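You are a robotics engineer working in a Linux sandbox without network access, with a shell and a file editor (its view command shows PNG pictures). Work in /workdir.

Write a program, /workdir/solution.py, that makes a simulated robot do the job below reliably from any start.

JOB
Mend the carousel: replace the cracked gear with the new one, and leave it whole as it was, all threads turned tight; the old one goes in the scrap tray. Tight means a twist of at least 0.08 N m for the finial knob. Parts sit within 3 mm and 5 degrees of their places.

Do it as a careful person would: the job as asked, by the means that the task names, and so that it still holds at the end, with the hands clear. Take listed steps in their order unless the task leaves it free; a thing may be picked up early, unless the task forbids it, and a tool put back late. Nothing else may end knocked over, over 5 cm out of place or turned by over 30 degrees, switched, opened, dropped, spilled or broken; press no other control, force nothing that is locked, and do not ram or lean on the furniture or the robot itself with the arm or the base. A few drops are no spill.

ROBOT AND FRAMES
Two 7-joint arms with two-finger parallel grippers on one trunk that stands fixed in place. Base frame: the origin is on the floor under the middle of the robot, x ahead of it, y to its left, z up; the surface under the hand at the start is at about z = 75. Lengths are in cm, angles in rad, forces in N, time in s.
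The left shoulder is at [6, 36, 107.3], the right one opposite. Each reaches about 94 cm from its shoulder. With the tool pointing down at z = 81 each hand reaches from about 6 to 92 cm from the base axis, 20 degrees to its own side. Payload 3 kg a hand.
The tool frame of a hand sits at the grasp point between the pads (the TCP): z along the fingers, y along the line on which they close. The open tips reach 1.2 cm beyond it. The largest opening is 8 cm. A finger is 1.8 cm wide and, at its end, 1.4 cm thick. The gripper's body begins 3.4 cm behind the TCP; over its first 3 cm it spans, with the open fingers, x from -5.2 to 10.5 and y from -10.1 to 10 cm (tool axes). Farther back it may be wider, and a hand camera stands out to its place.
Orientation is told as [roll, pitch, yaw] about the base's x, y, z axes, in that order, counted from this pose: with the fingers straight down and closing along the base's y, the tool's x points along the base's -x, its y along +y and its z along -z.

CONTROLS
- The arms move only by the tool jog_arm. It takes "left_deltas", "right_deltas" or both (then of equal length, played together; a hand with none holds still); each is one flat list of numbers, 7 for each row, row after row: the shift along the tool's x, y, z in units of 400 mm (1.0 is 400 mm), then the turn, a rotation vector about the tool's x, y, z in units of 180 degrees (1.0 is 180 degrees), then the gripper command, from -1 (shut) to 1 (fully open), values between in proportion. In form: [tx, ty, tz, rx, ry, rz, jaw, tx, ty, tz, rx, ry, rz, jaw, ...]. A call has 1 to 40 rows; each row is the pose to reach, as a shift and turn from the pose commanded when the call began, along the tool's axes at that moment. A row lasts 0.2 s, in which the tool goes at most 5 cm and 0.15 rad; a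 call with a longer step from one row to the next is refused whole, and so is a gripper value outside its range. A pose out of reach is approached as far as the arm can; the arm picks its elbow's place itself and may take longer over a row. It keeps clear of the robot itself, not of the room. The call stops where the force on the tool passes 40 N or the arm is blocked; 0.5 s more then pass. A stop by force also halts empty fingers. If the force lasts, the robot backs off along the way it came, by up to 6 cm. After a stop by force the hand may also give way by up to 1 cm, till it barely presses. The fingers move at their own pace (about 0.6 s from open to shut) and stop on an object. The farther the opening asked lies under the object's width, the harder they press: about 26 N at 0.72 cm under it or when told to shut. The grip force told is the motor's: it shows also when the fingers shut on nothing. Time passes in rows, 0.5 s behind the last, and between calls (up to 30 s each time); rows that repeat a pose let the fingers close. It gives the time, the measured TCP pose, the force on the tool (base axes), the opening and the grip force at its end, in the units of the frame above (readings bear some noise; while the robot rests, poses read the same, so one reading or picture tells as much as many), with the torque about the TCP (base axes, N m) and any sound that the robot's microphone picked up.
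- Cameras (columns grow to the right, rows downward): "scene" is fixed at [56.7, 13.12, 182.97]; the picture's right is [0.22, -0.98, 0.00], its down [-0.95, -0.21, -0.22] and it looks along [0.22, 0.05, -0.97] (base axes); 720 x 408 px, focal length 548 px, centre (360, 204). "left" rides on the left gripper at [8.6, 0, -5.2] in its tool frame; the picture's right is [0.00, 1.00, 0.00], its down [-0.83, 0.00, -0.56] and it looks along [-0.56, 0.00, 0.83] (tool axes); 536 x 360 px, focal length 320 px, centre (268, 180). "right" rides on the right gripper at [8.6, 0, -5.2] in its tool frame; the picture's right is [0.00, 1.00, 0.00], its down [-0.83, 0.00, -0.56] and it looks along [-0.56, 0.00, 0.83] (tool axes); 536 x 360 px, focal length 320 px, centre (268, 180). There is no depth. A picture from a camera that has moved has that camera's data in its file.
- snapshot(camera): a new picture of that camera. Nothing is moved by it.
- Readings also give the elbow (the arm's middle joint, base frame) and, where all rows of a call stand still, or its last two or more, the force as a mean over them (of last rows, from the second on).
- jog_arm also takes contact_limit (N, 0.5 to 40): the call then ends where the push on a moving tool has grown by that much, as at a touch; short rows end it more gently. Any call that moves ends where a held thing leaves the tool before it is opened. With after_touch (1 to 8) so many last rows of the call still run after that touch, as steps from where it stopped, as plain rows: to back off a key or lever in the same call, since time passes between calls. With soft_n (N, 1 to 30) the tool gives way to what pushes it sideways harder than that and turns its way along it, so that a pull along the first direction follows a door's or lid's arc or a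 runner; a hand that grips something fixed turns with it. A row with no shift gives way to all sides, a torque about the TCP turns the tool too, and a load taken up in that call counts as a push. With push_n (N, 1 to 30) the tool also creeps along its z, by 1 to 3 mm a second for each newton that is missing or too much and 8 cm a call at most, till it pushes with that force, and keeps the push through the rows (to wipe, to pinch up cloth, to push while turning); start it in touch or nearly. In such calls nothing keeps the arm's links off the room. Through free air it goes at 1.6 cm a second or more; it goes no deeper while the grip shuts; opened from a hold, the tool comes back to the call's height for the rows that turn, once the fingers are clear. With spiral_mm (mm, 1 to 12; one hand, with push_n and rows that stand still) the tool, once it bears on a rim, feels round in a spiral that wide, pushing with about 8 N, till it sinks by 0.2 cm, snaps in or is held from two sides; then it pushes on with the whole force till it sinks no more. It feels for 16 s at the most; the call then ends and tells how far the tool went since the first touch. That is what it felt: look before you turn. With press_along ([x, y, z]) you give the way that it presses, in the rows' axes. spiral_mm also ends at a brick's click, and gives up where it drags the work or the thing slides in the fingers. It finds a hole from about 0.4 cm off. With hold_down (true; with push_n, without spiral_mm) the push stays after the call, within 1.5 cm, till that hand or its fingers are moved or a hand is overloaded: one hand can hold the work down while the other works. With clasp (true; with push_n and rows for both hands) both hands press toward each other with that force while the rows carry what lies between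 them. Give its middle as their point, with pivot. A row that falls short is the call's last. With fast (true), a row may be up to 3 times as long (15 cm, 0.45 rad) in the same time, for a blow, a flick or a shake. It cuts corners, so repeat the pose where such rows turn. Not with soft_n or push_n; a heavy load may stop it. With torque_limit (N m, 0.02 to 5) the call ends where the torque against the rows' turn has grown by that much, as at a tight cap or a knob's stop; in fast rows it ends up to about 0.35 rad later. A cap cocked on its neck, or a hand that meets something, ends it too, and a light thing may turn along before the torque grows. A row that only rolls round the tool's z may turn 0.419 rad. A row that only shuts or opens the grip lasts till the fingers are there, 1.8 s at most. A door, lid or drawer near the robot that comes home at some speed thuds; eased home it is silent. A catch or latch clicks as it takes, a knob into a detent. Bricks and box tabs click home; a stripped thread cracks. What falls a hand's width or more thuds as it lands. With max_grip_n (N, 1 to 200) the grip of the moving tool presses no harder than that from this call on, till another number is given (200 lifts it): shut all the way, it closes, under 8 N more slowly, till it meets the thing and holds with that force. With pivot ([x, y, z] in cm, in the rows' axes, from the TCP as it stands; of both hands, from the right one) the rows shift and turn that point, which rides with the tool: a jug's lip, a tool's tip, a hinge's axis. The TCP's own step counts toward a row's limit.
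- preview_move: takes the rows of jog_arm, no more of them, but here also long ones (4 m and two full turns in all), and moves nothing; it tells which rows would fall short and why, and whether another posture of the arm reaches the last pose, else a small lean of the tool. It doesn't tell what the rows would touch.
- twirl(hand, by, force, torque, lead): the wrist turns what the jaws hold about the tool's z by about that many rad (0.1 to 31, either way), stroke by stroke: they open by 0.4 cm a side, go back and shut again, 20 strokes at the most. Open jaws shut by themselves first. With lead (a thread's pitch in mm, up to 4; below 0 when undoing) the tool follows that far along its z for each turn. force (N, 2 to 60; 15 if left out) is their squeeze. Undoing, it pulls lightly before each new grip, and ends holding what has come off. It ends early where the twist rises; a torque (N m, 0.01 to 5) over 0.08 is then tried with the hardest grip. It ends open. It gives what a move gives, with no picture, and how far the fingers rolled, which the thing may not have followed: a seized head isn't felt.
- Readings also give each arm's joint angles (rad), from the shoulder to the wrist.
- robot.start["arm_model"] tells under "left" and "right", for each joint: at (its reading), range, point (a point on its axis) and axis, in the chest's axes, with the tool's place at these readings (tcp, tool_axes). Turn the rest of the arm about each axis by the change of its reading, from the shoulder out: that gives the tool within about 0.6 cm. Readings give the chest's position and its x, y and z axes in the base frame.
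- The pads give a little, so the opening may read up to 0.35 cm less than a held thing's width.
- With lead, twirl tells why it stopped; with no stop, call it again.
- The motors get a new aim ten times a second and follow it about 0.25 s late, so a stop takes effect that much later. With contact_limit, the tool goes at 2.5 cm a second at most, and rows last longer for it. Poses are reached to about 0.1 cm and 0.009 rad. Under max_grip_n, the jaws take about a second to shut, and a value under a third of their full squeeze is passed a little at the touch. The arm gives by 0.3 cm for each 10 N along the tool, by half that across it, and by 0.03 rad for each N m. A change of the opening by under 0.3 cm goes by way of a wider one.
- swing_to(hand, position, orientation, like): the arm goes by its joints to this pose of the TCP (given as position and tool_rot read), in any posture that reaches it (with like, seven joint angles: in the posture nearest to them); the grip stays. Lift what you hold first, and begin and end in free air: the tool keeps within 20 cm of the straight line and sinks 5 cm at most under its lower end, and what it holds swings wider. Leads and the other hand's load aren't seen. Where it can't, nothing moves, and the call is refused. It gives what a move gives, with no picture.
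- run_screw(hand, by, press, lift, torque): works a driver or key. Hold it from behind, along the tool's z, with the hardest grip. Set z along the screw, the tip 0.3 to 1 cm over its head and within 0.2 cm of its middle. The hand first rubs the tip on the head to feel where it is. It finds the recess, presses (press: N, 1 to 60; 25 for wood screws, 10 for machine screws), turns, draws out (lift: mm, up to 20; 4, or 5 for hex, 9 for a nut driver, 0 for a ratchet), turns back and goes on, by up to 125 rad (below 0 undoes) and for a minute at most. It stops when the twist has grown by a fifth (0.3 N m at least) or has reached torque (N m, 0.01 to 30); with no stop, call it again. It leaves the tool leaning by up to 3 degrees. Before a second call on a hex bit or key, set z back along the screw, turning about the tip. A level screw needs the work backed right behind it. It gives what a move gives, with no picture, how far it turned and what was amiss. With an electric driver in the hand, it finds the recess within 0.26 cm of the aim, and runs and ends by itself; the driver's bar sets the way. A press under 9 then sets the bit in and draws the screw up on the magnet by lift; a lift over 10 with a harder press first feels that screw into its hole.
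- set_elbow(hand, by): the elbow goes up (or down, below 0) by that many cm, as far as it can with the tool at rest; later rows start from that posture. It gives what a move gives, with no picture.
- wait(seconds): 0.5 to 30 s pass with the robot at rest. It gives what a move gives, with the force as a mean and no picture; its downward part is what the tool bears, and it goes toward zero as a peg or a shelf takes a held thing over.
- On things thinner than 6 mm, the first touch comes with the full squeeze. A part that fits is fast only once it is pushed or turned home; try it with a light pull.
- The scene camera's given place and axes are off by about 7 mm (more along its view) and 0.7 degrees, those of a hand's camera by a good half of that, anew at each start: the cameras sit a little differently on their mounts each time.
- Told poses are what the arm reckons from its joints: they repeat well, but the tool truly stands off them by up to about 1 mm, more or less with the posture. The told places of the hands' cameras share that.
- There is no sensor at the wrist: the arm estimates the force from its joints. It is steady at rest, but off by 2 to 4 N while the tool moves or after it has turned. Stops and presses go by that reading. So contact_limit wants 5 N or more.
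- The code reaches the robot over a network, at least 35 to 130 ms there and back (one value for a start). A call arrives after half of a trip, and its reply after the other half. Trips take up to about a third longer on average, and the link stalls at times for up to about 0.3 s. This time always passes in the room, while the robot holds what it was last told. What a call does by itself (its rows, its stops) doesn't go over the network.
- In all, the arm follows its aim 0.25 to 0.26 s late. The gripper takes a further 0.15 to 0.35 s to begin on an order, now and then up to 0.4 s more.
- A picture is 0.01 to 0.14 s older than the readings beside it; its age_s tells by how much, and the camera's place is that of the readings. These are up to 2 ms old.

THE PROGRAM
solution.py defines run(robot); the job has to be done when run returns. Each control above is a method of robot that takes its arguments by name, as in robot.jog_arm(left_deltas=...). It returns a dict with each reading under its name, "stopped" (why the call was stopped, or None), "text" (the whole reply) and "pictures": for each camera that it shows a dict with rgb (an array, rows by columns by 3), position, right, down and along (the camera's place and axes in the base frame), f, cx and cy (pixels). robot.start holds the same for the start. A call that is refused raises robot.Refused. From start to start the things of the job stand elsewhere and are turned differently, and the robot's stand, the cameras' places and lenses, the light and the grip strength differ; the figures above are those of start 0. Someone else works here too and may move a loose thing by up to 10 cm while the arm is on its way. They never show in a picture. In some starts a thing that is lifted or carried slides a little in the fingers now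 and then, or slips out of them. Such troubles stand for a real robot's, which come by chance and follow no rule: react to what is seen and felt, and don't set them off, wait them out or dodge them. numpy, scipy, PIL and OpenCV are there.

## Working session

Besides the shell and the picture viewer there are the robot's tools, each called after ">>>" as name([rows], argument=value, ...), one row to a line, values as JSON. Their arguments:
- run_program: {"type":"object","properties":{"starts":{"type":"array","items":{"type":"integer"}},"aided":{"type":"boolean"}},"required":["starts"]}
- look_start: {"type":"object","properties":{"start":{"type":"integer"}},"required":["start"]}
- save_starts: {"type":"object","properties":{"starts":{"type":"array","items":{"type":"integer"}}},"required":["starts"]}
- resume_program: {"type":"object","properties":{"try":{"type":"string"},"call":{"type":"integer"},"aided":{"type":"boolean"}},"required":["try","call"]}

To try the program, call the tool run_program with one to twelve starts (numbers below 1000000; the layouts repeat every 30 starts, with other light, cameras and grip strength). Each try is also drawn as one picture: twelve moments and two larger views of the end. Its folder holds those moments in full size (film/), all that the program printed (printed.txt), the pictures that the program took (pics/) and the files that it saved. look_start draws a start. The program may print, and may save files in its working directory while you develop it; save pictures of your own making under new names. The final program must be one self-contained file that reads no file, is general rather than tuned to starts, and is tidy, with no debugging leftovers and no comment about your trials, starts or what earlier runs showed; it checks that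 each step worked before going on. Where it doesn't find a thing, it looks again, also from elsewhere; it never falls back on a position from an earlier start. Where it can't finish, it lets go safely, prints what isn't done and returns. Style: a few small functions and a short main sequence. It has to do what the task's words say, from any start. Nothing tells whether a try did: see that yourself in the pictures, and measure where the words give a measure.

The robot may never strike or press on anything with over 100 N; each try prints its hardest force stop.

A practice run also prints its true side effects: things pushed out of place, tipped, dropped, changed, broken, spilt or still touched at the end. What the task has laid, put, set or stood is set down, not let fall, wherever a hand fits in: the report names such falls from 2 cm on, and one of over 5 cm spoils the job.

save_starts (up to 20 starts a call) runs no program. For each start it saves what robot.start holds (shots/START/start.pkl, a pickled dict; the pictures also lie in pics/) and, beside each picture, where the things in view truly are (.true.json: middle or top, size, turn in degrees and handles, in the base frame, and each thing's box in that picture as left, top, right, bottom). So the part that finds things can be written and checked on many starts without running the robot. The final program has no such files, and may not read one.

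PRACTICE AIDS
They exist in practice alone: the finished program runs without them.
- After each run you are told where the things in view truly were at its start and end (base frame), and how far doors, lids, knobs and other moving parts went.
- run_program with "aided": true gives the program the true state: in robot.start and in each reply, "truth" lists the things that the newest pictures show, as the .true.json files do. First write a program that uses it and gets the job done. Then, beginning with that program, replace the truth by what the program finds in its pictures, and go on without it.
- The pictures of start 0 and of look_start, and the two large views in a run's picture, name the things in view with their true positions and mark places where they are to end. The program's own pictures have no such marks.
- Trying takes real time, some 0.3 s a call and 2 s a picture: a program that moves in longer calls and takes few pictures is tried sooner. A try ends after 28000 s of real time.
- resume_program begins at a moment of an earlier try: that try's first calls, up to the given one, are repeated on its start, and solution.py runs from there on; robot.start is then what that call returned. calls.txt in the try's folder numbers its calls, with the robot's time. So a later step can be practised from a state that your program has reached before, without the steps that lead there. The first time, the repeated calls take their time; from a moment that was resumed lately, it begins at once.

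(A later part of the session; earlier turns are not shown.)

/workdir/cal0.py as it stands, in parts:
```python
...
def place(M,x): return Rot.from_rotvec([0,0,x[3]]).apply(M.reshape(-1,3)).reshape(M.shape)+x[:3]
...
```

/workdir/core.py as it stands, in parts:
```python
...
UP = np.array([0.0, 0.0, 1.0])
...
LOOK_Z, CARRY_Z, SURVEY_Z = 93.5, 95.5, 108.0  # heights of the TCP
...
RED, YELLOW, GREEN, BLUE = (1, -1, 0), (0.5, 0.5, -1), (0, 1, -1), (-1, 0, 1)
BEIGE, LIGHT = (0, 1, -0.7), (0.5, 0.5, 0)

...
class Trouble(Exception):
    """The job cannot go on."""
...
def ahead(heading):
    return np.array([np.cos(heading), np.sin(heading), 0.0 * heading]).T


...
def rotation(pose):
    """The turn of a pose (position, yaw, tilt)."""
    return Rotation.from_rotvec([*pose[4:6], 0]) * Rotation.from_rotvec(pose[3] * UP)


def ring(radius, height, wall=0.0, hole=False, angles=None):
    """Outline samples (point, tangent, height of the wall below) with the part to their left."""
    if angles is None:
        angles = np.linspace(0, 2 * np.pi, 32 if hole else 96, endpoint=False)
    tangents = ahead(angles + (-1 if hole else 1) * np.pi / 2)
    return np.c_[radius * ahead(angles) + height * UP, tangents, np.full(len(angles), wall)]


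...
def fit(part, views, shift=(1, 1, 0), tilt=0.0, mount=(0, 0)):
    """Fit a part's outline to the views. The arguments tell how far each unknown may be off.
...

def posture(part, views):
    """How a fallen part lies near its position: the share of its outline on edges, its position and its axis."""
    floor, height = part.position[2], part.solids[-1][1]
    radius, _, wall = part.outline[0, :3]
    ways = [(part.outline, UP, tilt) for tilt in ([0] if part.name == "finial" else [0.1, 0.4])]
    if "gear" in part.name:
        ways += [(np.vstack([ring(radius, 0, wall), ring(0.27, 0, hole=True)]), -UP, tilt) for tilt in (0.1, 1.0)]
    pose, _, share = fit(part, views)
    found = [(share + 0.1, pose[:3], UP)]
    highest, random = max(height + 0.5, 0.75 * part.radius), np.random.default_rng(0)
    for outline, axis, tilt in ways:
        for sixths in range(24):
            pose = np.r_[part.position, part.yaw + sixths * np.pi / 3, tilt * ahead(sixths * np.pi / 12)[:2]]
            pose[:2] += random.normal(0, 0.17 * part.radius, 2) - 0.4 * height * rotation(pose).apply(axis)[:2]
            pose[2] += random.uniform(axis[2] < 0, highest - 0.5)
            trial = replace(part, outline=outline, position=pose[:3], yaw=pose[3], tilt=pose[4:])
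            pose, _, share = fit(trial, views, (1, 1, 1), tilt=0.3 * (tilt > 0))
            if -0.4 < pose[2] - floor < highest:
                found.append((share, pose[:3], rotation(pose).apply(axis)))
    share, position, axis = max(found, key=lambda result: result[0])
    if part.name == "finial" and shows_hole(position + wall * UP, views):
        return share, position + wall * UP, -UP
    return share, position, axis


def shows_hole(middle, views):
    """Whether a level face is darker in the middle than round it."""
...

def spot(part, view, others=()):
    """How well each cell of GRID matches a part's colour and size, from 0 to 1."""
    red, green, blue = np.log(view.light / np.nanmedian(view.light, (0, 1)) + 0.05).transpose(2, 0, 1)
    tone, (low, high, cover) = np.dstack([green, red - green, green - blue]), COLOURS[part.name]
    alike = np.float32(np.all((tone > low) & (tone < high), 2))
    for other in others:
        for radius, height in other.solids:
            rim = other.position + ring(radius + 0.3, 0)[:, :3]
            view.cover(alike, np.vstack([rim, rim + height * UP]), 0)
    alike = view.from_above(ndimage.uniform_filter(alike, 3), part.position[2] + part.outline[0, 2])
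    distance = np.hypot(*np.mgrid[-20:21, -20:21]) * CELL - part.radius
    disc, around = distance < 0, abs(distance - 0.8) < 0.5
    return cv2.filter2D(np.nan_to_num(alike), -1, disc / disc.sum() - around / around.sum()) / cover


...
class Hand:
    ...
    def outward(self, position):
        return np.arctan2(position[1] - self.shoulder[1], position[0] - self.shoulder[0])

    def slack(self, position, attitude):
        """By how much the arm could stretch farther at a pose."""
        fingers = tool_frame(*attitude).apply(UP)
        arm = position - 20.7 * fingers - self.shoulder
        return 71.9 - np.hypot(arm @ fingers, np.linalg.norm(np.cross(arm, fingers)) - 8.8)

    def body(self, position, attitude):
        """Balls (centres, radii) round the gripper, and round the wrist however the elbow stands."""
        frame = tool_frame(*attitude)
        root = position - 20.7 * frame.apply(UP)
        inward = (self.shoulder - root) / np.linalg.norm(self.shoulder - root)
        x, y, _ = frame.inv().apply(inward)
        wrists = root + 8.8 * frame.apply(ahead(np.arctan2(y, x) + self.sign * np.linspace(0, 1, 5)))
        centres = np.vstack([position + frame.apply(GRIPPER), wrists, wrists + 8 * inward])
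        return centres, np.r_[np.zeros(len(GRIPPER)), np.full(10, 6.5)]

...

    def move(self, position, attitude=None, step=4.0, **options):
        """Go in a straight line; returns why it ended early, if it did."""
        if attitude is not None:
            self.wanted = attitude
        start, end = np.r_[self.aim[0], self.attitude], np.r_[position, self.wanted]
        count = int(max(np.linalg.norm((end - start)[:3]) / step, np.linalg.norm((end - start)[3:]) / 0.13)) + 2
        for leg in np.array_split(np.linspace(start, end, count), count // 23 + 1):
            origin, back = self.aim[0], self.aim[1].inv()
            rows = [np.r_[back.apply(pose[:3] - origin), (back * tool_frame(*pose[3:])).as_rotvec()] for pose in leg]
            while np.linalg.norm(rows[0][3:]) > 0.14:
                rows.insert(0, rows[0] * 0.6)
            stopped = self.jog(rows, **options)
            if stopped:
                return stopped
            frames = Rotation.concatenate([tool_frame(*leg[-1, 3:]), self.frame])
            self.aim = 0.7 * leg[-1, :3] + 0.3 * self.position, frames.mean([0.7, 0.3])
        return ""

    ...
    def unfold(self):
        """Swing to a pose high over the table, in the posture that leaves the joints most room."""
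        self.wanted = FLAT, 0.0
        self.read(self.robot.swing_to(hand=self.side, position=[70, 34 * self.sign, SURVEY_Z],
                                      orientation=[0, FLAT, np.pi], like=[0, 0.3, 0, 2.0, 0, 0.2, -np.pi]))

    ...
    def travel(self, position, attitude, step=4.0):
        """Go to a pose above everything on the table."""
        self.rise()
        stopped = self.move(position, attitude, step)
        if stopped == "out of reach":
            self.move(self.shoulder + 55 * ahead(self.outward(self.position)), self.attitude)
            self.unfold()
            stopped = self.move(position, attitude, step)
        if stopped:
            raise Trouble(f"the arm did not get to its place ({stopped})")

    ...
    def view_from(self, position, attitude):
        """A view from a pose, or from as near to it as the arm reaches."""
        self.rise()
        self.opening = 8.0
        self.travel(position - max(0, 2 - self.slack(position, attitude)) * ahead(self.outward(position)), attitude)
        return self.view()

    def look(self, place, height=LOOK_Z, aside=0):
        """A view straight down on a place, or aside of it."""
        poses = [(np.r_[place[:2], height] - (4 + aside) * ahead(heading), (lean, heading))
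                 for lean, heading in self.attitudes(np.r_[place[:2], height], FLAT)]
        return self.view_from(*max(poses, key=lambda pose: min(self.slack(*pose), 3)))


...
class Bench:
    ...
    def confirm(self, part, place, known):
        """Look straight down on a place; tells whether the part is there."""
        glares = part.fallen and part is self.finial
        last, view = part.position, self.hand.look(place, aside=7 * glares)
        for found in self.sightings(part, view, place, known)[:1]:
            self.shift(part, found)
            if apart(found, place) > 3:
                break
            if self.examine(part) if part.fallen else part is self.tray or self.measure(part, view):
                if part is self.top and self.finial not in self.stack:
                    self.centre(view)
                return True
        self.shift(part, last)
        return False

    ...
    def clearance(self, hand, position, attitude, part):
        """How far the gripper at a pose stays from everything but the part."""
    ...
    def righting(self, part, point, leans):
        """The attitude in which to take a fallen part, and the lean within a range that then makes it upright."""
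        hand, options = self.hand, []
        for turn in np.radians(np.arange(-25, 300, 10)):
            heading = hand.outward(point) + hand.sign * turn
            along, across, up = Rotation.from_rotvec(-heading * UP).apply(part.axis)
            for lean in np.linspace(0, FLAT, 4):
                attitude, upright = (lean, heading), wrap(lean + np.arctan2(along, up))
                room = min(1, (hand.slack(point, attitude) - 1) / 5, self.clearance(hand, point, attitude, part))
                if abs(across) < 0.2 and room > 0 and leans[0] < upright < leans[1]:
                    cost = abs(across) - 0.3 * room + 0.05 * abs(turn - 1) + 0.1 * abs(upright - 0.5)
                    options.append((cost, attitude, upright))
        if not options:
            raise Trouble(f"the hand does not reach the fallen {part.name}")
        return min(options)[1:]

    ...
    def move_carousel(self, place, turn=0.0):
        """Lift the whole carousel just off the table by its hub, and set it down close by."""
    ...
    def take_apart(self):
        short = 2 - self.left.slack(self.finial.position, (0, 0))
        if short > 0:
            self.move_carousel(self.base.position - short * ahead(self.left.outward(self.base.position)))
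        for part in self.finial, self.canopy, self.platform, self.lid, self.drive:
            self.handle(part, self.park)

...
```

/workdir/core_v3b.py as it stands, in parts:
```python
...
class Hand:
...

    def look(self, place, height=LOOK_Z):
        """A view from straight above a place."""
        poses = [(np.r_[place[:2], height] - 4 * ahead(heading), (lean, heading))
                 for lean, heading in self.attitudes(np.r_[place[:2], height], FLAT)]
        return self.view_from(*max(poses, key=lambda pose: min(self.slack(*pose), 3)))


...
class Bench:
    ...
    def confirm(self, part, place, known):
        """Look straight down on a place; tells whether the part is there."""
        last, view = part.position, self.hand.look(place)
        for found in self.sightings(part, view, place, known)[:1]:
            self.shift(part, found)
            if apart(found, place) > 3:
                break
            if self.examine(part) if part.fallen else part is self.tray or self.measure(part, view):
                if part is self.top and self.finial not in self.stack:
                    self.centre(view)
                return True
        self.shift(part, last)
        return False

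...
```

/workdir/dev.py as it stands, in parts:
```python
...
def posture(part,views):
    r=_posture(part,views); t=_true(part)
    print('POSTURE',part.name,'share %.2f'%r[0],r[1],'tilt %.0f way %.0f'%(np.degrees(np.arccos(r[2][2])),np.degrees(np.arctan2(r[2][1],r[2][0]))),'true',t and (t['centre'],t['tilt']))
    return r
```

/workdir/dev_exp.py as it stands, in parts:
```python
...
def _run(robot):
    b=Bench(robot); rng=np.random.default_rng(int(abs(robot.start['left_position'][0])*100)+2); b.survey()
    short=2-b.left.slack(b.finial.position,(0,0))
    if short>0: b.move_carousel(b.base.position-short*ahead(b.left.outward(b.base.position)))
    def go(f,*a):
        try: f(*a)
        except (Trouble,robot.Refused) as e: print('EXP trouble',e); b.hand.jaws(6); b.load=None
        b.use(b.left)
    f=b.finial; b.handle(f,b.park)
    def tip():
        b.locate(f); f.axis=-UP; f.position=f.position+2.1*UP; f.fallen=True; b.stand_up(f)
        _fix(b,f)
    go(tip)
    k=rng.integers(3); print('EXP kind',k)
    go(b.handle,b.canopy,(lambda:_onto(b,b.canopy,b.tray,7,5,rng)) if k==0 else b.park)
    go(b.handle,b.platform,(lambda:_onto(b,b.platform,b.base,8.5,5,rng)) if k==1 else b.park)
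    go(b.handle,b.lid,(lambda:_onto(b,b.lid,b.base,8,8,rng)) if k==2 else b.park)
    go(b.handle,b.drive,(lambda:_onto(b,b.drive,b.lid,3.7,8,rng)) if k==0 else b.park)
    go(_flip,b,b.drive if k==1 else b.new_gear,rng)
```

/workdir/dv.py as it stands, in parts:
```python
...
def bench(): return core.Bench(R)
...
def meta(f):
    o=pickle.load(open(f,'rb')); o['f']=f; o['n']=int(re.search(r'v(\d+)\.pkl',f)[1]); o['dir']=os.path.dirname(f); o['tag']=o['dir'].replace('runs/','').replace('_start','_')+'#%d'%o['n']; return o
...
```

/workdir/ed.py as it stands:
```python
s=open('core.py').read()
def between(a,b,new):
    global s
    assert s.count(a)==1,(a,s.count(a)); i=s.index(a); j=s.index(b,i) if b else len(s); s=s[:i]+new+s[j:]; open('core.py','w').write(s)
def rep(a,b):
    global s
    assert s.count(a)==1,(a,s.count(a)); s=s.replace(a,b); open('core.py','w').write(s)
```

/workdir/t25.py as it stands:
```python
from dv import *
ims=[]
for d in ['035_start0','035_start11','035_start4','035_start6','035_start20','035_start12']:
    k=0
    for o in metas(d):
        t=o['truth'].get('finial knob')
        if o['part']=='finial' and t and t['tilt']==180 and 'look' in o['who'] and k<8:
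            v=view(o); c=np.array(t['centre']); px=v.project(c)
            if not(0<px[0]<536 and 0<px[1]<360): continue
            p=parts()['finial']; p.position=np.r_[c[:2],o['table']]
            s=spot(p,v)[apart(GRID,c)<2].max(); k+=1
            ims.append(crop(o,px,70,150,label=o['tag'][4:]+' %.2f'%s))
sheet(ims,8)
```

```bash
cd /workdir && grep -E '^#1(1[4-9]|[2-5][0-9]) |^ *(sight|TOUCH)' runs/036_start4/printed.txt | sed -n '/^#114/,/^#159/p' | tr -s ' ' | sed 's/<stand_up[a-z<_]*//; s/| base.*//' | cut -c1-170; for s in 10 12 16; do echo == $s; grep -B4 -m1 'fingers are empty' runs/036_start$s/printed.txt | tr -s ' ' | cut -c1-220; done
```

```text
#114 t225.5 l move<press<touch<_touch2 p[65.5 50.1 76.32] F[ 1.2 -0.2 0.3] gap 2.34 g27.4 q[-0.4 0.7 0.1 1.9 -0.2 0.5 -2.2] STOP stopped in row 14 (left hand): the force 
 TOUCH set_down 0.04
#115 t226.9 l jaws<release<set_down<park p[65.5 50.1 76.32] F[1.3 0.1 0.3] gap 3.53 g0.2 q[-0.4 0.7 0.1 1.9 -0.2 0.5 -2.2] 
#116 t229.1 l move<level<rise<view_from p[65.43 50.02 93.42] F[-0.2 -0.2 -1.3] gap 3.53 g0.1 q[-0.4 0.4 0.2 2. -0.1 0.8 -2.3] 
#117 t231.9 l move<travel<view_from<look p[63.39 46.66 93.52] F[-0.2 2. 1.2] gap 7.94 g0.0 q[-0. 0.2 -0.1 2.3 -1.3 0.6 -1.1] 
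#119 snap view<view_from<look<confirm finial true [65.5, 50.0] foot 75.0 y-101 t0 
 sight finial [[65.5, 50.0]] max 1.12
#120 t235.4 l move<travel p[65.5 49.93 93.43] F[-1.7 0.1 1.3] gap 3.67 g0.1 q[-0.1 0.3 -0.1 2.1 -1.2 0.7 -1.1] 
#121 t240.4 l move<close_on p[65.54 49.95 85.25] F[1.1 0.9 0.4] gap 3.67 g0.1 q[-0. 0.5 -0.1 2.1 -1.3 0.6 -0.9] 
#122 t245.4 l move<close_on p[65.51 49.89 76.63] F[ 0. -0.8 0.6] gap 3.67 g0.2 q[-0. 0.7 -0.1 2. -1.4 0.5 -0.8] 
#123 t247.0 l jaws<close_on p[65.5 49.88 76.62] F[ 0.4 -0.6 0.4] gap 2.31 g28.1 q[-0. 0.7 -0.1 2. -1.4 0.5 -0.8] 
#124 t250.4 l move<level<pass_over p[65.52 49.88 95.51] F[-0.3 0.1 -1.8] gap 2.31 g27.7 q[-0.1 0.3 -0.1 2.1 -1.1 0.7 -1.2] 
#125 t254.3 l move<travel<pass_over p[ 54.94 -0.02 121.96] F[-0.3 -0.1 -2.1] gap 2.31 g27.6 q[ 0.5 0.2 0.4 1.5 -0.8 1.7 -1.3] 
#126 t257.5 l move<travel<pass_over p[ 54.96 -0. 122.04] F[ 1.8 -1.2 -2.8] gap 2.31 g28.5 q[ 0.1 0.2 0.4 1.5 0.7 1.6 -1.8] 
#127 t260.7 l move<travel<pass_over p[ 55.05 0.06 121.95] F[ 4.2 -3.9 1.3] gap 2.31 g28.4 q[-0.2 0.6 0.6 1.8 1.8 2.1 -2.1] 
#128 t265.3 r unfold<pass_over p[ 70.02 -34.01 107.99] F[ 0.6 -1.5 2.6] gap 8.01 g0.0 q[-0.2 0.1 0.2 2.3 -0.2 0.1 -2.9] 
#129 t267.5 r move<level<pass_over p[ 70.04 -33.93 132.94] F[ 0.6 -2.3 3.1] gap 3.78 g0.1 q[-0.2 -0.1 0.2 1.8 0. 0.7 -3.1] 
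#130 t270.3 r move<travel<pass_over p[ 55.03 -0.02 132.88] F[-0.3 -1. 4.2] gap 3.78 g0.0 q[ 0.3 0.4 0.6 1. -0.2 1.9 -1.8] 
#131 t273.5 r move<close_on<pass_over p[ 55.13 0.07 128.06] F[-0.3 -1.3 0. ] gap 3.78 g0.1 q[ 0.2 0.3 0.6 1.2 -0.1 1.7 -1.8] 
#132 t276.8 r move<close_on<pass_over p[ 55.05 0.07 122.93] F[ 0. 0.5 -2.4] gap 3.78 g0.0 q[ 0.2 0.2 0.5 1.4 -0.1 1.5 -1.8] 
#133 t278.2 r jaws<close_on<pass_over p[ 55.04 -0.01 122.91] F[-3.4 -3.2 -1.7] gap 2.34 g28.1 q[ 0.2 0.2 0.5 1.4 -0.1 1.5 -1.8] 
#134 t280.4 l jaws<pass_over p[ 55.22 0.26 121.9 ] F[ 4.4 -3.9 2.5] gap 3.81 g0.0 q[-0.2 0.6 0.6 1.8 1.8 2.1 -2.1] 
#135 t282.6 r move<level<pass_over p[ 55.05 0.01 132.82] F[-0.5 -0.5 -0.3] gap 2.34 g27.5 q[ 0.3 0.3 0.6 1. -0.2 1.9 -1.8] 
#136 t285.9 r move<travel<rest<pass_over p[ 52.11 -43.97 115.94] F[-0.2 -0.1 -0.5] gap 2.34 g27.7 q[-0.2 -0.3 0. 2.2 0. 1.3 -2.7] 
#137 t289.2 l move<travel<pass_over p[ 55.01 -0.02 121.98] F[ 1.9 -1.4 -1.2] gap 3.81 g0.1 q[ 0. 0.2 0.4 1.5 0.8 1.6 -1.9] 
#138 t292.4 l move<travel<pass_over p[ 55.05 0.03 122. ] F[-1.3 -0.6 -0.9] gap 3.81 g0.1 q[ 0.5 0.2 0.4 1.5 -0.8 1.7 -1.3] 
#139 t295.6 l move<travel<rest<use p[ 52.1 43.98 116.03] F[-0.8 -1.5 -0.5] gap 3.81 g0.3 q[ 0.1 -0.5 -0.1 2.5 -0.9 0.9 -1.7] 
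#140 t298.1 r unfold<use<pass_over p[ 70.06 -33.99 108.02] F[ 1.6 -0.6 -3.1] gap 2.34 g28.3 q[-0.1 0.1 0.1 2.3 -0.2 0.1 -2.9] 
#141 t300.9 r move<level<carry<set_down p[ 69.95 -34. 95.47] F[ 1.7 -2.2 0. ] gap 2.34 g27.8 q[ 0.2 0.3 -0.3 2.3 -0.4 -0.2 -2.7] 
#142 t304.8 r move<travel<carry<set_down p[69.44 9.98 95.4 ] F[ 0.1 0.8 -2. ] gap 2.34 g27.4 q[ 0.6 0.9 0.1 0.9 -0. 1.3 -2.3] 
#143 t309.6 r move<press<touch<_touch2 p[69.43 9.96 86.61] F[ 0.4 -2.6 0.3] gap 2.34 g28.1 q[ 0.6 1. 0.1 1. -0.1 1.1 -2.3] 
#144 t314.5 r move<press<touch<_touch2 p[69.41 9.96 77.3 ] F[-0.6 1.7 -1.5] gap 2.34 g27.7 q[ 0.6 1.2 0. 0.9 -0. 1. -2.3] 
#145 t317.9 r move<press<touch<_touch2 p[69.5 10. 76.38] F[ 0. -0.4 1.4] gap 2.34 g28.2 q[ 0.6 1.2 0. 0.9 -0. 1. -2.3] STOP stopped in row 14 (right hand): the force on t
 TOUCH set_down 0.08
#146 t319.3 r jaws<release<set_down<park p[69.44 9.95 76.36] F[ 0. -0.4 1.8] gap 3.53 g0.1 q[ 0.6 1.2 0. 0.9 -0. 1. -2.3] 
#147 t321.5 r move<level<rise<travel p[69.5 9.91 93.43] F[ 2.2 1.8 -0.3] gap 3.53 g0.1 q[ 0.6 1. 0.1 0.9 -0.1 1.3 -2.3] 
#148 t325.5 r move<travel<rest<use p[ 51.83 -44.07 115.94] F[ 0.4 -0.3 0. ] gap 3.53 g0.2 q[ 0.1 -0.3 -0.2 2.2 -0.1 1.3 -3.1] 
#149 t328.2 l unfold<use p[ 70.02 33.94 108.01] F[-0.4 0.4 -2.4] gap 3.81 g0.0 q[-0.1 0.1 0.1 2.3 -0.2 0.1 -3. ] 
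#150 t330.8 l move<travel<view_from<look p[59.33 5.73 93.51] F[-1.2 0.9 -1.9] gap 8.01 g0.0 q[ 0.5 0.3 0.1 2.1 -1.2 0.7 -1.1] 
#152 snap view<view_from<look<confirm finial true [69.4, 10.0] foot 75.0 y71 t180 
 sight finial [] max 0.16
#153 t333.9 l move<travel<view_from<look p[ 65.95 8.47 107.95] F[-1.8 -0.5 -1.3] gap 8.01 g0.1 q[ 0.4 0.2 0.1 2. -0.9 0.7 -1.6] 
#155 snap view<view_from<look<locate finial true [69.4, 10.0] foot 75.0 y71 t180 
 sight finial [] max 0.14
#156 t337.4 l move<travel<view_from<look p[ 69.26 35.13 107.96] F[ 0.2 -0.8 -0.2] gap 8.01 g0.0 q[ 0.2 0.1 -0.1 2.1 -0.9 0.7 -1.6] 
#158 snap view<view_from<look<locate finial true [69.4, 10.0] foot 75.0 y71 t180 
 sight finial [] max 0.05
#159 t341.4 l move<travel<view_from<look p[ 68.22 0.71 107.97] F[-0.3 0.8 -1.5] gap 8.01 g0.0 q[ 0.5 0.3 0.1 1.8 -0.9 0.8 -1.6] 
== 10
#93 t169.3 l roll<stroke<unscrew<carry p[77.02 12.22 90.78] F[-0.9 -1.7 0.5] gap 3.43 g0.1 q[-0.1 0.9 0.6 1.2 -0.5 1.1 -3.2] 
#94 t180.1 l twirl<unscrew<carry<set_down p[76.99 12.09 91.32] F[ 5.5 -0.9 -12.6] gap 2.34 g13.2 q[ 0.5 0.8 -0.3 1.3 0.2 1.1 1.9] STOP it has come off its thread and is still held ['fingers rolled: -5.411', 'strokes: 2']
#95 t181.5 l move<level<carry<set_down p[77.01 12.12 95.51] F[ 4.4 2.3 -12.2] gap 2.3 g42.8 q[ 0.5 0.8 -0.3 1.2 0.2 1.2 1.9] 
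#96 t185.9 l move<travel<carry<set_down p[73.75 31.07 95.56] F[ 1.4 -1.3 -6.7] gap 0.0 g31.4 q[ 0.1 0.5 -0. 1.7 0. 1. -0.2] STOP stopped in row 16 (left hand): the held thing left the tool ['heard: thud']
Trying again: the fingers are empty.
== 12
#107 t210.5 l move<close_on<stand_up<tip p[65.66 50.43 85.13] F[-0.3 0.2 0.9] gap 3.76 g0.2 q[-0. 0.5 -0.1 2.1 -1.3 0.6 -0.9] 
#108 t215.3 l move<close_on<stand_up<tip p[65.6 50.47 76.73] F[ 0.1 -0.2 0.9] gap 3.76 g0.0 q[-0. 0.7 -0.2 2. -1.4 0.5 -0.8] 
#109 t216.9 l jaws<close_on<stand_up<tip p[65.6 50.47 76.75] F[-0.3 0.7 0.7] gap 2.3 g27.1 q[-0. 0.7 -0.2 2. -1.4 0.5 -0.8] 
#110 t219.4 l move<level<pass_over<stand_up p[65.5 50.52 87.28] F[-1.2 -0.7 -0.7] gap 0.0 g21.3 q[-0. 0.4 -0.1 2.1 -1.3 0.6 -1. ] STOP stopped in row 10 (left hand): the held thing left the tool 
EXP trouble the fingers are empty
== 16
#106 t216.0 l move<travel<stand_up<tip p[65.46 49.99 93.52] F[-0.8 -0.6 -2.7] gap 3.69 g0.0 q[-0.1 0.3 -0.1 2.1 -1.2 0.7 -1.1] 
#107 t221.1 l move<close_on<stand_up<tip p[65.43 49.93 85.07] F[-0.4 1. 2.9] gap 3.69 g0.0 q[-0. 0.5 -0.1 2.1 -1.3 0.6 -0.9] 
#108 t225.9 l move<close_on<stand_up<tip p[65.4 50.01 76.75] F[ 1.1 -1.1 0.5] gap 3.69 g0.1 q[-0. 0.7 -0.2 2. -1.4 0.5 -0.8] 
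#109 t227.4 l jaws<close_on<stand_up<tip p[65.4 50.02 76.75] F[ 1. -1.3 0.4] gap 0.0 g30.2 q[-0. 0.7 -0.2 2. -1.4 0.5 -0.8] 
EXP trouble the fingers are empty
```

View /workdir/runs/036_start4/film.png

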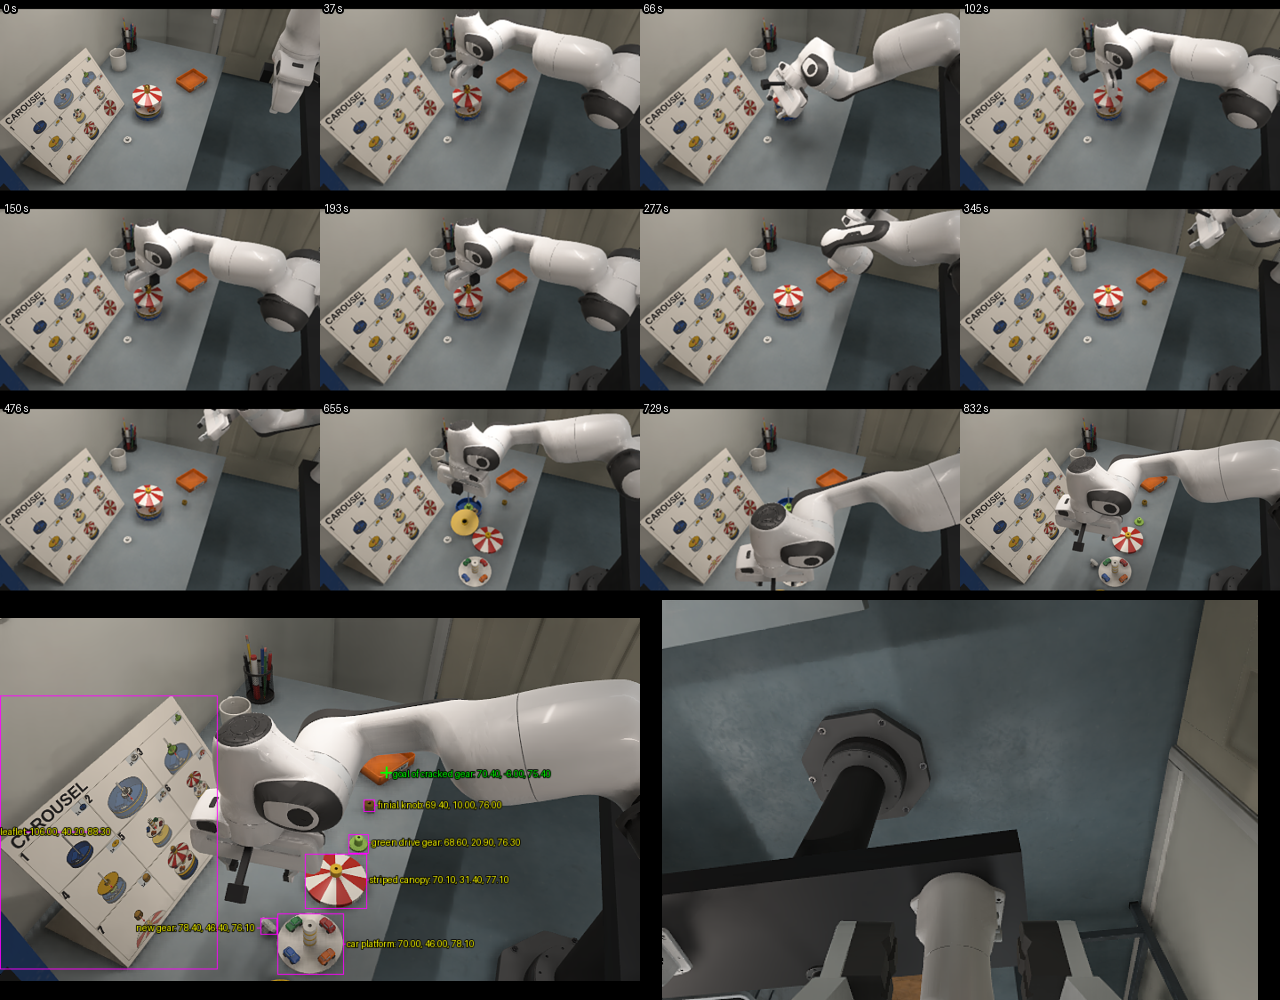

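```bash
cd /workdir && sed -i "s/for d in \[.*\]:/for d in ['036_start%d'%s for s in (0,4,6,8,11,20)]:/" t25.py && OMP_NUM_THREADS=1 python t25.py; python - <<'EOF'
from dv import *
o=meta('runs/036_start4/v152.pkl'); print(o['things'],o['stack'])
EOF
```

```text
{'base': (array([82.98, 19.72, 74.93]), 0.0), 'cracked gear': (array([82.98, 19.72, 75.93]), 0.0), 'green gear': (array([82.98, 19.72, 77.08]), 0.0), 'lid': (array([82.98, 19.72, 77.53]), 0.0), 'platform': (array([82.98, 19.72, 79.63]), 0.0), 'canopy': (array([82.98, 19.72, 84.33]), np.float64(-0.3042389529014506)), 'finial': (array([69.5 , 10.  , 74.93]), 0.0), 'new gear': (array([85.18, 37.11, 74.93]), 0.0), 'tray': (array([70.5 , -6.  , 74.93]), 0.0)} ['base', 'cracked gear', 'green gear', 'lid', 'platform', 'canopy']
```

View /workdir/pics/a.png

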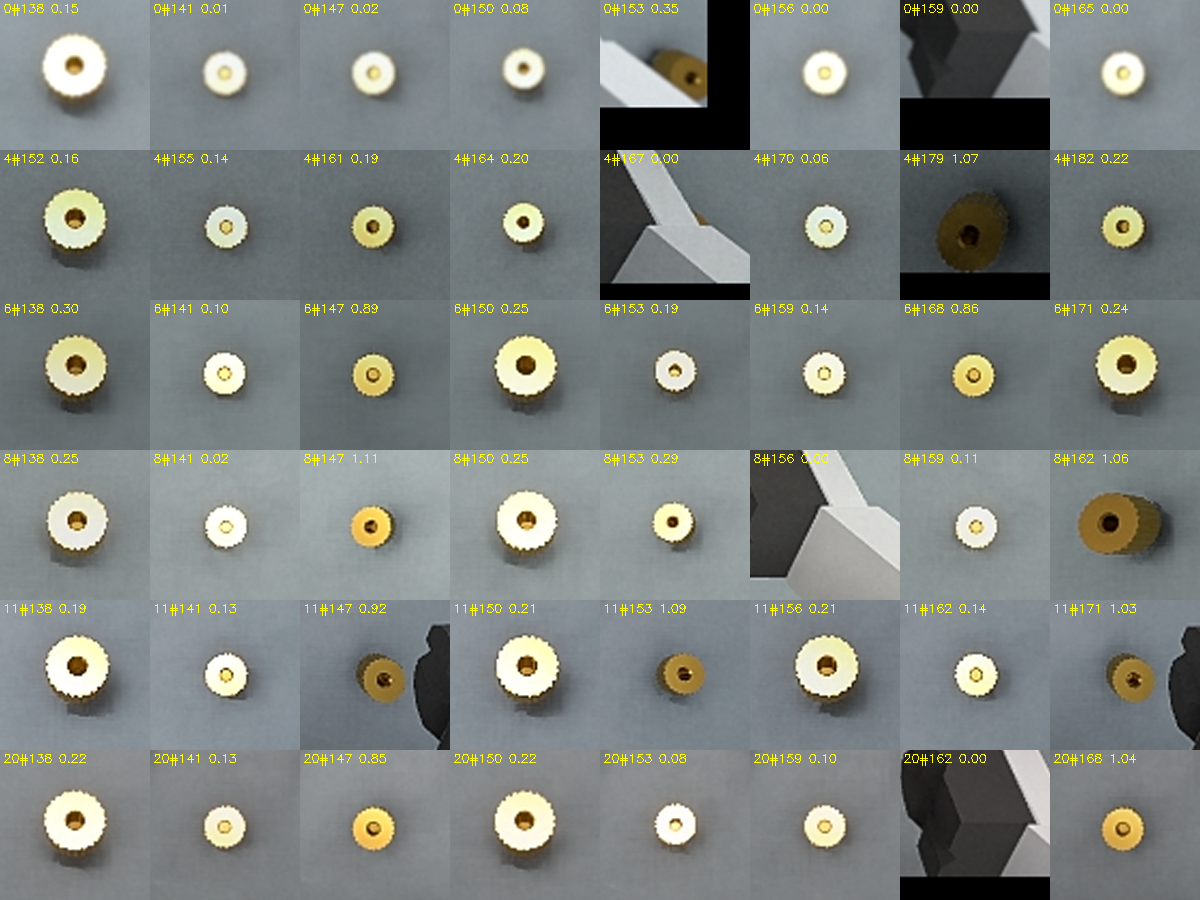

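```bash
cd /workdir && cat > e32.py <<'EOF'
from ed import *
rep('''    def look(self, place, height=LOOK_Z, aside=0):
        """A view straight down on a place, or aside of it."""
        poses = [(np.r_[place[:2], height] - (4 + aside) * ahead(heading), (lean, heading))''','''    def look(self, place, height=LOOK_Z):
        """A view from straight above a place."""
        poses = [(np.r_[place[:2], height] - 4 * ahead(heading), (lean, heading))''')
rep('''        glares = part.fallen and part is self.finial
        last, view = part.position, self.hand.look(place, aside=7 * glares)
''','''        last, view = part.position, self.hand.look(place)
''')
rep('''    alike = np.float32(np.all((tone > low) & (tone < high), 2))
''','''    glare = (green > 0.5) & (part.fallen and part.name == "finial")  # its underside mirrors the lamps
    alike = np.float32(np.all((tone > low) & (tone < high), 2) | glare)
''')
between('def posture(part, views):','def spot(','''def posture(part, views):
    """How a fallen part lies near its position: the share of its outline on edges, its position and its axis."""
    floor, height = part.position[2], part.solids[-1][1]
    radius, _, wall = part.outline[0, :3]
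    hole = ring(0.27, 0, hole=True)
    faces = [(part, UP, 0.1), (part, UP, 0.4)]  # the look from above, the part's axis in it, a tilt to begin with
    if "gear" in part.name:
        faces += [(replace(part, outline=np.vstack([ring(radius, 0, wall), hole])), -UP, tilt) for tilt in (0.1, 1.0)]
    elif part.name == "finial":
        faces = [(part, UP, 0), (replace(part, shade=GOLD, outline=np.vstack([ring(radius, 0), hole])), -UP, 0)]
    pose, _, share = fit(part, views)
    found = [(share + 0.1, pose[:3], UP)]
    highest, random = max(height + 1.5, 0.75 * part.radius), np.random.default_rng(0)
    for face, axis, tilt in faces:
        for count in range(24):
            pose = np.r_[part.position, part.yaw + count * np.pi / 3, tilt * ahead(count * np.pi / 12)[:2]]
            pose[:2] += random.normal(0, 0.17 * part.radius, 2) - 0.4 * height * rotation(pose).apply(axis)[:2]
            pose[2] += random.uniform(axis[2] < 0, highest - 1.5)
            trial = replace(face, position=pose[:3], yaw=pose[3], tilt=pose[4:])
            pose, _, share = fit(trial, views, (1, 1, 1), tilt=0.3 * (tilt > 0))
            if -0.4 < pose[2] - floor < highest:
                found.append((share, pose[:3], rotation(pose).apply(axis)))
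    return max(found, key=lambda result: result[0])


''')
rep("BEIGE, LIGHT = (0, 1, -0.7), (0.5, 0.5, 0)","BEIGE, GOLD, LIGHT = (0, 1, -0.7), (1, 0, -0.6), (0.5, 0.5, 0)")
rep('''                room = min(1, (hand.slack(point, attitude) - 1) / 5, self.clearance(hand, point, attitude, part))
                if abs(across) < 0.2 and room > 0 and leans[0] < upright < leans[1]:
''','''                slack = min(hand.slack(np.r_[point[:2], height], attitude) for height in (point[2], CARRY_Z))
                if abs(across) < 0.2 and slack > 1 and leans[0] < upright < leans[1]:
                    room = min(1, slack / 5, self.clearance(hand, point, attitude, part))
''')
EOF
python e32.py; OMP_NUM_THREADS=1 timeout 570 python t22.py '03[456]_*' 'finial|gear' > o22.txt; cat > s22.sh <<'EOF'
grep -v BAD o22.txt | awk '{k=$2; for(i=3;i<=NF;i++) if($i ~ /^[01]\.[0-9][0-9]$/){s=$i; k=k" "$(i-1)" "($0~/STAND/); break}; if(!(k in m)||s<m[k]) m[k]=s; n[k]++} END{for(k in m) print k,n[k],m[k]}' | sort; grep BAD o22.txt
EOF
bash s22.sh;  grep -B3 -A1 'out of reach' runs/036_start12/printed.txt | sed 's/F\[[^]]*\]//; s/left hand out of reach, approached as far as the arm can//' | tr -s ' ' | cut -c1-230
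```

```text
cracked t0 1 5 1.03
cracked t10 0 1 0.99
cracked t125 0 3 0.94
cracked t23 0 1 0.94
cracked t59 0 1 0.88
finial t0 1 14 0.81
finial t180 0 87 0.95
green t0 0 7 0.88
green t0 1 8 1.02
green t119 0 7 0.80
green t9 0 1 1.00
new t0 1 6 1.09
new t125 0 5 0.93
new t180 0 2 0.99
11#367 new gea t125 0.95 t147 e0.3  BAD 7s
#142 t278.4 l move<travel<view_from<circle p[76.34 1.5 93.54] gap 7.97 g0.0 q[ 0.2 1. 0.4 0.9 -0.4 1.3 -1.4] 
#144 snap view<view_from<circle<examine canopy true [77.4, 2.1] foot 75.0 y-88 t19 | base true [81.1, 28.7] foot 75.0 y-65 t0
POSTURE canopy share 0.98 [77.55 1.33 77.01] tilt 19 way 92 true ([77.4, 2.1, 79.0], 19)
#145 t285.1 l move<travel<stand_up<recover p[76.44 1.89 93.57] gap 3.76 g0.1 q[ 0.4 1.2 0.2 0.5 -0.3 1.6 -0.8] [': row 8 (row 8: the arm is stretched; short by 0.2 cm and 0.14 rad)']
#146 t287.9 l move<travel<stand_up<recover p[ 55.48 12.06 107.24] gap 3.76 g0.0 q[ 0.3 0.1 0.2 2. -0.1 1.2 -0.8] 
#147 t291.7 l unfold<travel<stand_up<recover p[ 69.98 33.93 108.01] gap 3.76 g0.0 q[-0.1 0.1 0.1 2.3 -0.2 0.1 -3. ] 
#148 t297.2 l move<travel<stand_up<recover p[ 73.19 20.58 101.76] gap 3.76 g0.1 q[ 0.4 1.1 -0.2 0.5 -0.4 2.1 -0.9] [': row 18 (row 18: the arm is stretched; short by 1.1 cm and 0.14 rad)']
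EXP trouble the arm did not get to its place (out of reach)
#149 t300.3 l move<travel<view_from<look p[77.97 25.95 93.56] gap 7.97 g0.0 q[ 0.3 0.6 -0.1 1.8 -1.1 0.6 -1.4] /workdir/t22.py:18: RuntimeWarning: invalid value encountered in arccos
  sh,pos,ax=posture(p,vs); tilt=np.degrees(np.arccos(ax[2])); e=pos+ax*t['size'][2]/2-t['centre']
```

```bash
cd /workdir && python - <<'EOF'
from dv import *
h=bench().left
for lean in (0,15,30,42):
  print(lean,[[round(h.slack(np.array([84,20,z]),(np.radians(lean),h.outward([84,20])+np.radians(t))),1) for z in (77,88,95.5)] for t in (0,45,90,120)])
EOF
cat t7.py
```

```text
0 [[np.float64(0.4), np.float64(1.1), np.float64(0.5)], [np.float64(0.4), np.float64(1.1), np.float64(0.5)], [np.float64(0.4), np.float64(1.1), np.float64(0.5)], [np.float64(0.4), np.float64(1.1), np.float64(0.5)]]
15 [[np.float64(4.9), np.float64(6.1), np.float64(5.9)], [np.float64(3.6), np.float64(4.6), np.float64(4.3)], [np.float64(0.2), np.float64(0.9), np.float64(0.4)], [np.float64(-2.4), np.float64(-1.8), np.float64(-2.4)]]
30 [[np.float64(8.0), np.float64(10.0), np.float64(10.2)], [np.float64(5.9), np.float64(7.4), np.float64(7.5)], [np.float64(-0.6), np.float64(0.4), np.float64(0.1)], [np.float64(-5.6), np.float64(-5.0), np.float64(-5.4)]]
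42 [[np.float64(9.1), np.float64(11.9), np.float64(12.6)], [np.float64(7.0), np.float64(9.0), np.float64(9.4)], [np.float64(-1.5), np.float64(-0.2), np.float64(-0.3)], [np.float64(-8.3), np.float64(-7.5), np.float64(-7.7)]]
# offline planning check
from dv import *
import time
def setup(d):
    ms=metas(d[5:])[:4]; vs=[view(o) for o in ms]; b=bench()
    T={}
    for o in ms: T.update(o['truth'])
    c=np.array(T['carousel base']['centre'][:2])
    for p in b.stack: p.position=np.r_[c,75+p.seat]
    b.base.yaw=np.radians(T['carousel base']['yaw']-45); b.old_gear.position=b.seat(b.old_gear)
    b.new_gear.position=np.r_[T['new gear']['centre'][:2],75]; b.tray.position=np.r_[T['scrap tray']['centre'][:2],75]
    b.map_table(vs)
    return b
def A(b,h,p,pos):
    for m in (1.5,.8,.3):
        a=b.attitude(h,p.lean,p,pos,[m])
        if a: return f"{np.degrees(a[1]-h.outward(pos)):.0f}"+('' if m==1.5 else f'/{m}')
    return 'NONE'
if __name__=='__main__':
  for d in sorted(sum((glob.glob('runs/'+a) for a in sys.argv[1:]),[])):
    b=setup(d); out=[]; t0=time.time(); L,Rr=b.left,b.right
    try:
        for p in b.finial,b.canopy,b.platform,b.lid,b.drive:
            a=A(b,L,p,p.position); b.stack.remove(p); p.position=b.free_place(p,[(L,p.lean)]); out.append(f"{p.name[:3]} {a}>{p.position[0]:.0f},{p.position[1]:.0f}@{A(b,L,p,p.position)}")
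        g=b.old_gear; out.append(f"old {A(b,L,g,g.position)} tray {A(b,L,g,b.tray.position)} R{A(b,Rr,g,b.tray.position)} new {A(b,L,b.new_gear,b.new_gear.position)} R{A(b,Rr,b.new_gear,b.new_gear.position)}")
        out.append(f"relay {b.free_place(g,[(L,g.lean),(Rr,g.lean)])[:2]}")
    except Trouble as e: out.append(str(e))
    print(d[5:].replace('start',''),' '.join(out),'%.0fs'%(time.time()-t0))
```

```bash
cd /workdir && cat > e33.py <<'EOF'
from ed import *
rep('''                slack = min(hand.slack(np.r_[point[:2], height], attitude) for height in (point[2], CARRY_Z))
''','''                slack = hand.slack(point, attitude)
''')
rep('''    def body(self, position, attitude):''','''    def within_reach(self, position, attitude, margin):
        """A position, drawn in towards the shoulder if the arm would have less slack than the margin."""
        return position - max(0, margin - self.slack(position, attitude)) * ahead(self.outward(position))

    def body(self, position, attitude):''')
rep("self.travel(position - max(0, 2 - self.slack(position, attitude)) * ahead(self.outward(position)), attitude)","self.travel(self.within_reach(position, attitude, 2), attitude)")
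rep('''    def move(self, position, attitude=None, step=4.0, **options):
        """Go in a straight line; returns why it ended early, if it did."""''','''    def move(self, position, attitude=None, step=4.0, margin=-np.inf, **options):
        """Go as straight as a margin of reach allows; returns why it ended early, if it did."""''')
rep('''        for leg in np.array_split(np.linspace(start, end, count), count // 23 + 1):
''','''        poses = np.linspace(start, end, count)
        for pose in poses[1:-1]:
            pose[:3] = self.within_reach(pose[:3], pose[3:], margin)
        for leg in np.array_split(poses, count // 23 + 1):
''')
between("        stopped = self.move(position, attitude, step)\n        if stopped == ","        if stopped:\n            raise Trouble(f\"the arm did",'''        stopped = self.move(position, attitude, step, margin=1)
        if stopped == "out of reach":
            self.move(self.shoulder + 55 * ahead(self.outward(self.position)), self.attitude)
            self.unfold()
            stopped = self.move(position, attitude, 2, margin=1)
''')
rep('''        short = 2 - self.left.slack(self.finial.position, (0, 0))
        if short > 0:
            self.move_carousel(self.base.position - short * ahead(self.left.outward(self.base.position)))
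''','''        closer = self.left.within_reach(self.finial.position, (0, 0), 2) - self.finial.position
        if closer.any():
            self.move_carousel(self.base.position + closer)
''')
EOF
python e33.py; sed -i 's/np.arccos(r\[2\]\[2\])/np.arccos(np.clip(r[2][2],-1,1))/' dev.py; sed -i "s/100)+2); b.survey/100)+1); b.survey/" dev_exp.py; cat core.py dev.py dev_exp.py > solution.py; python -c "import solution"
```

```text
(no output)
```

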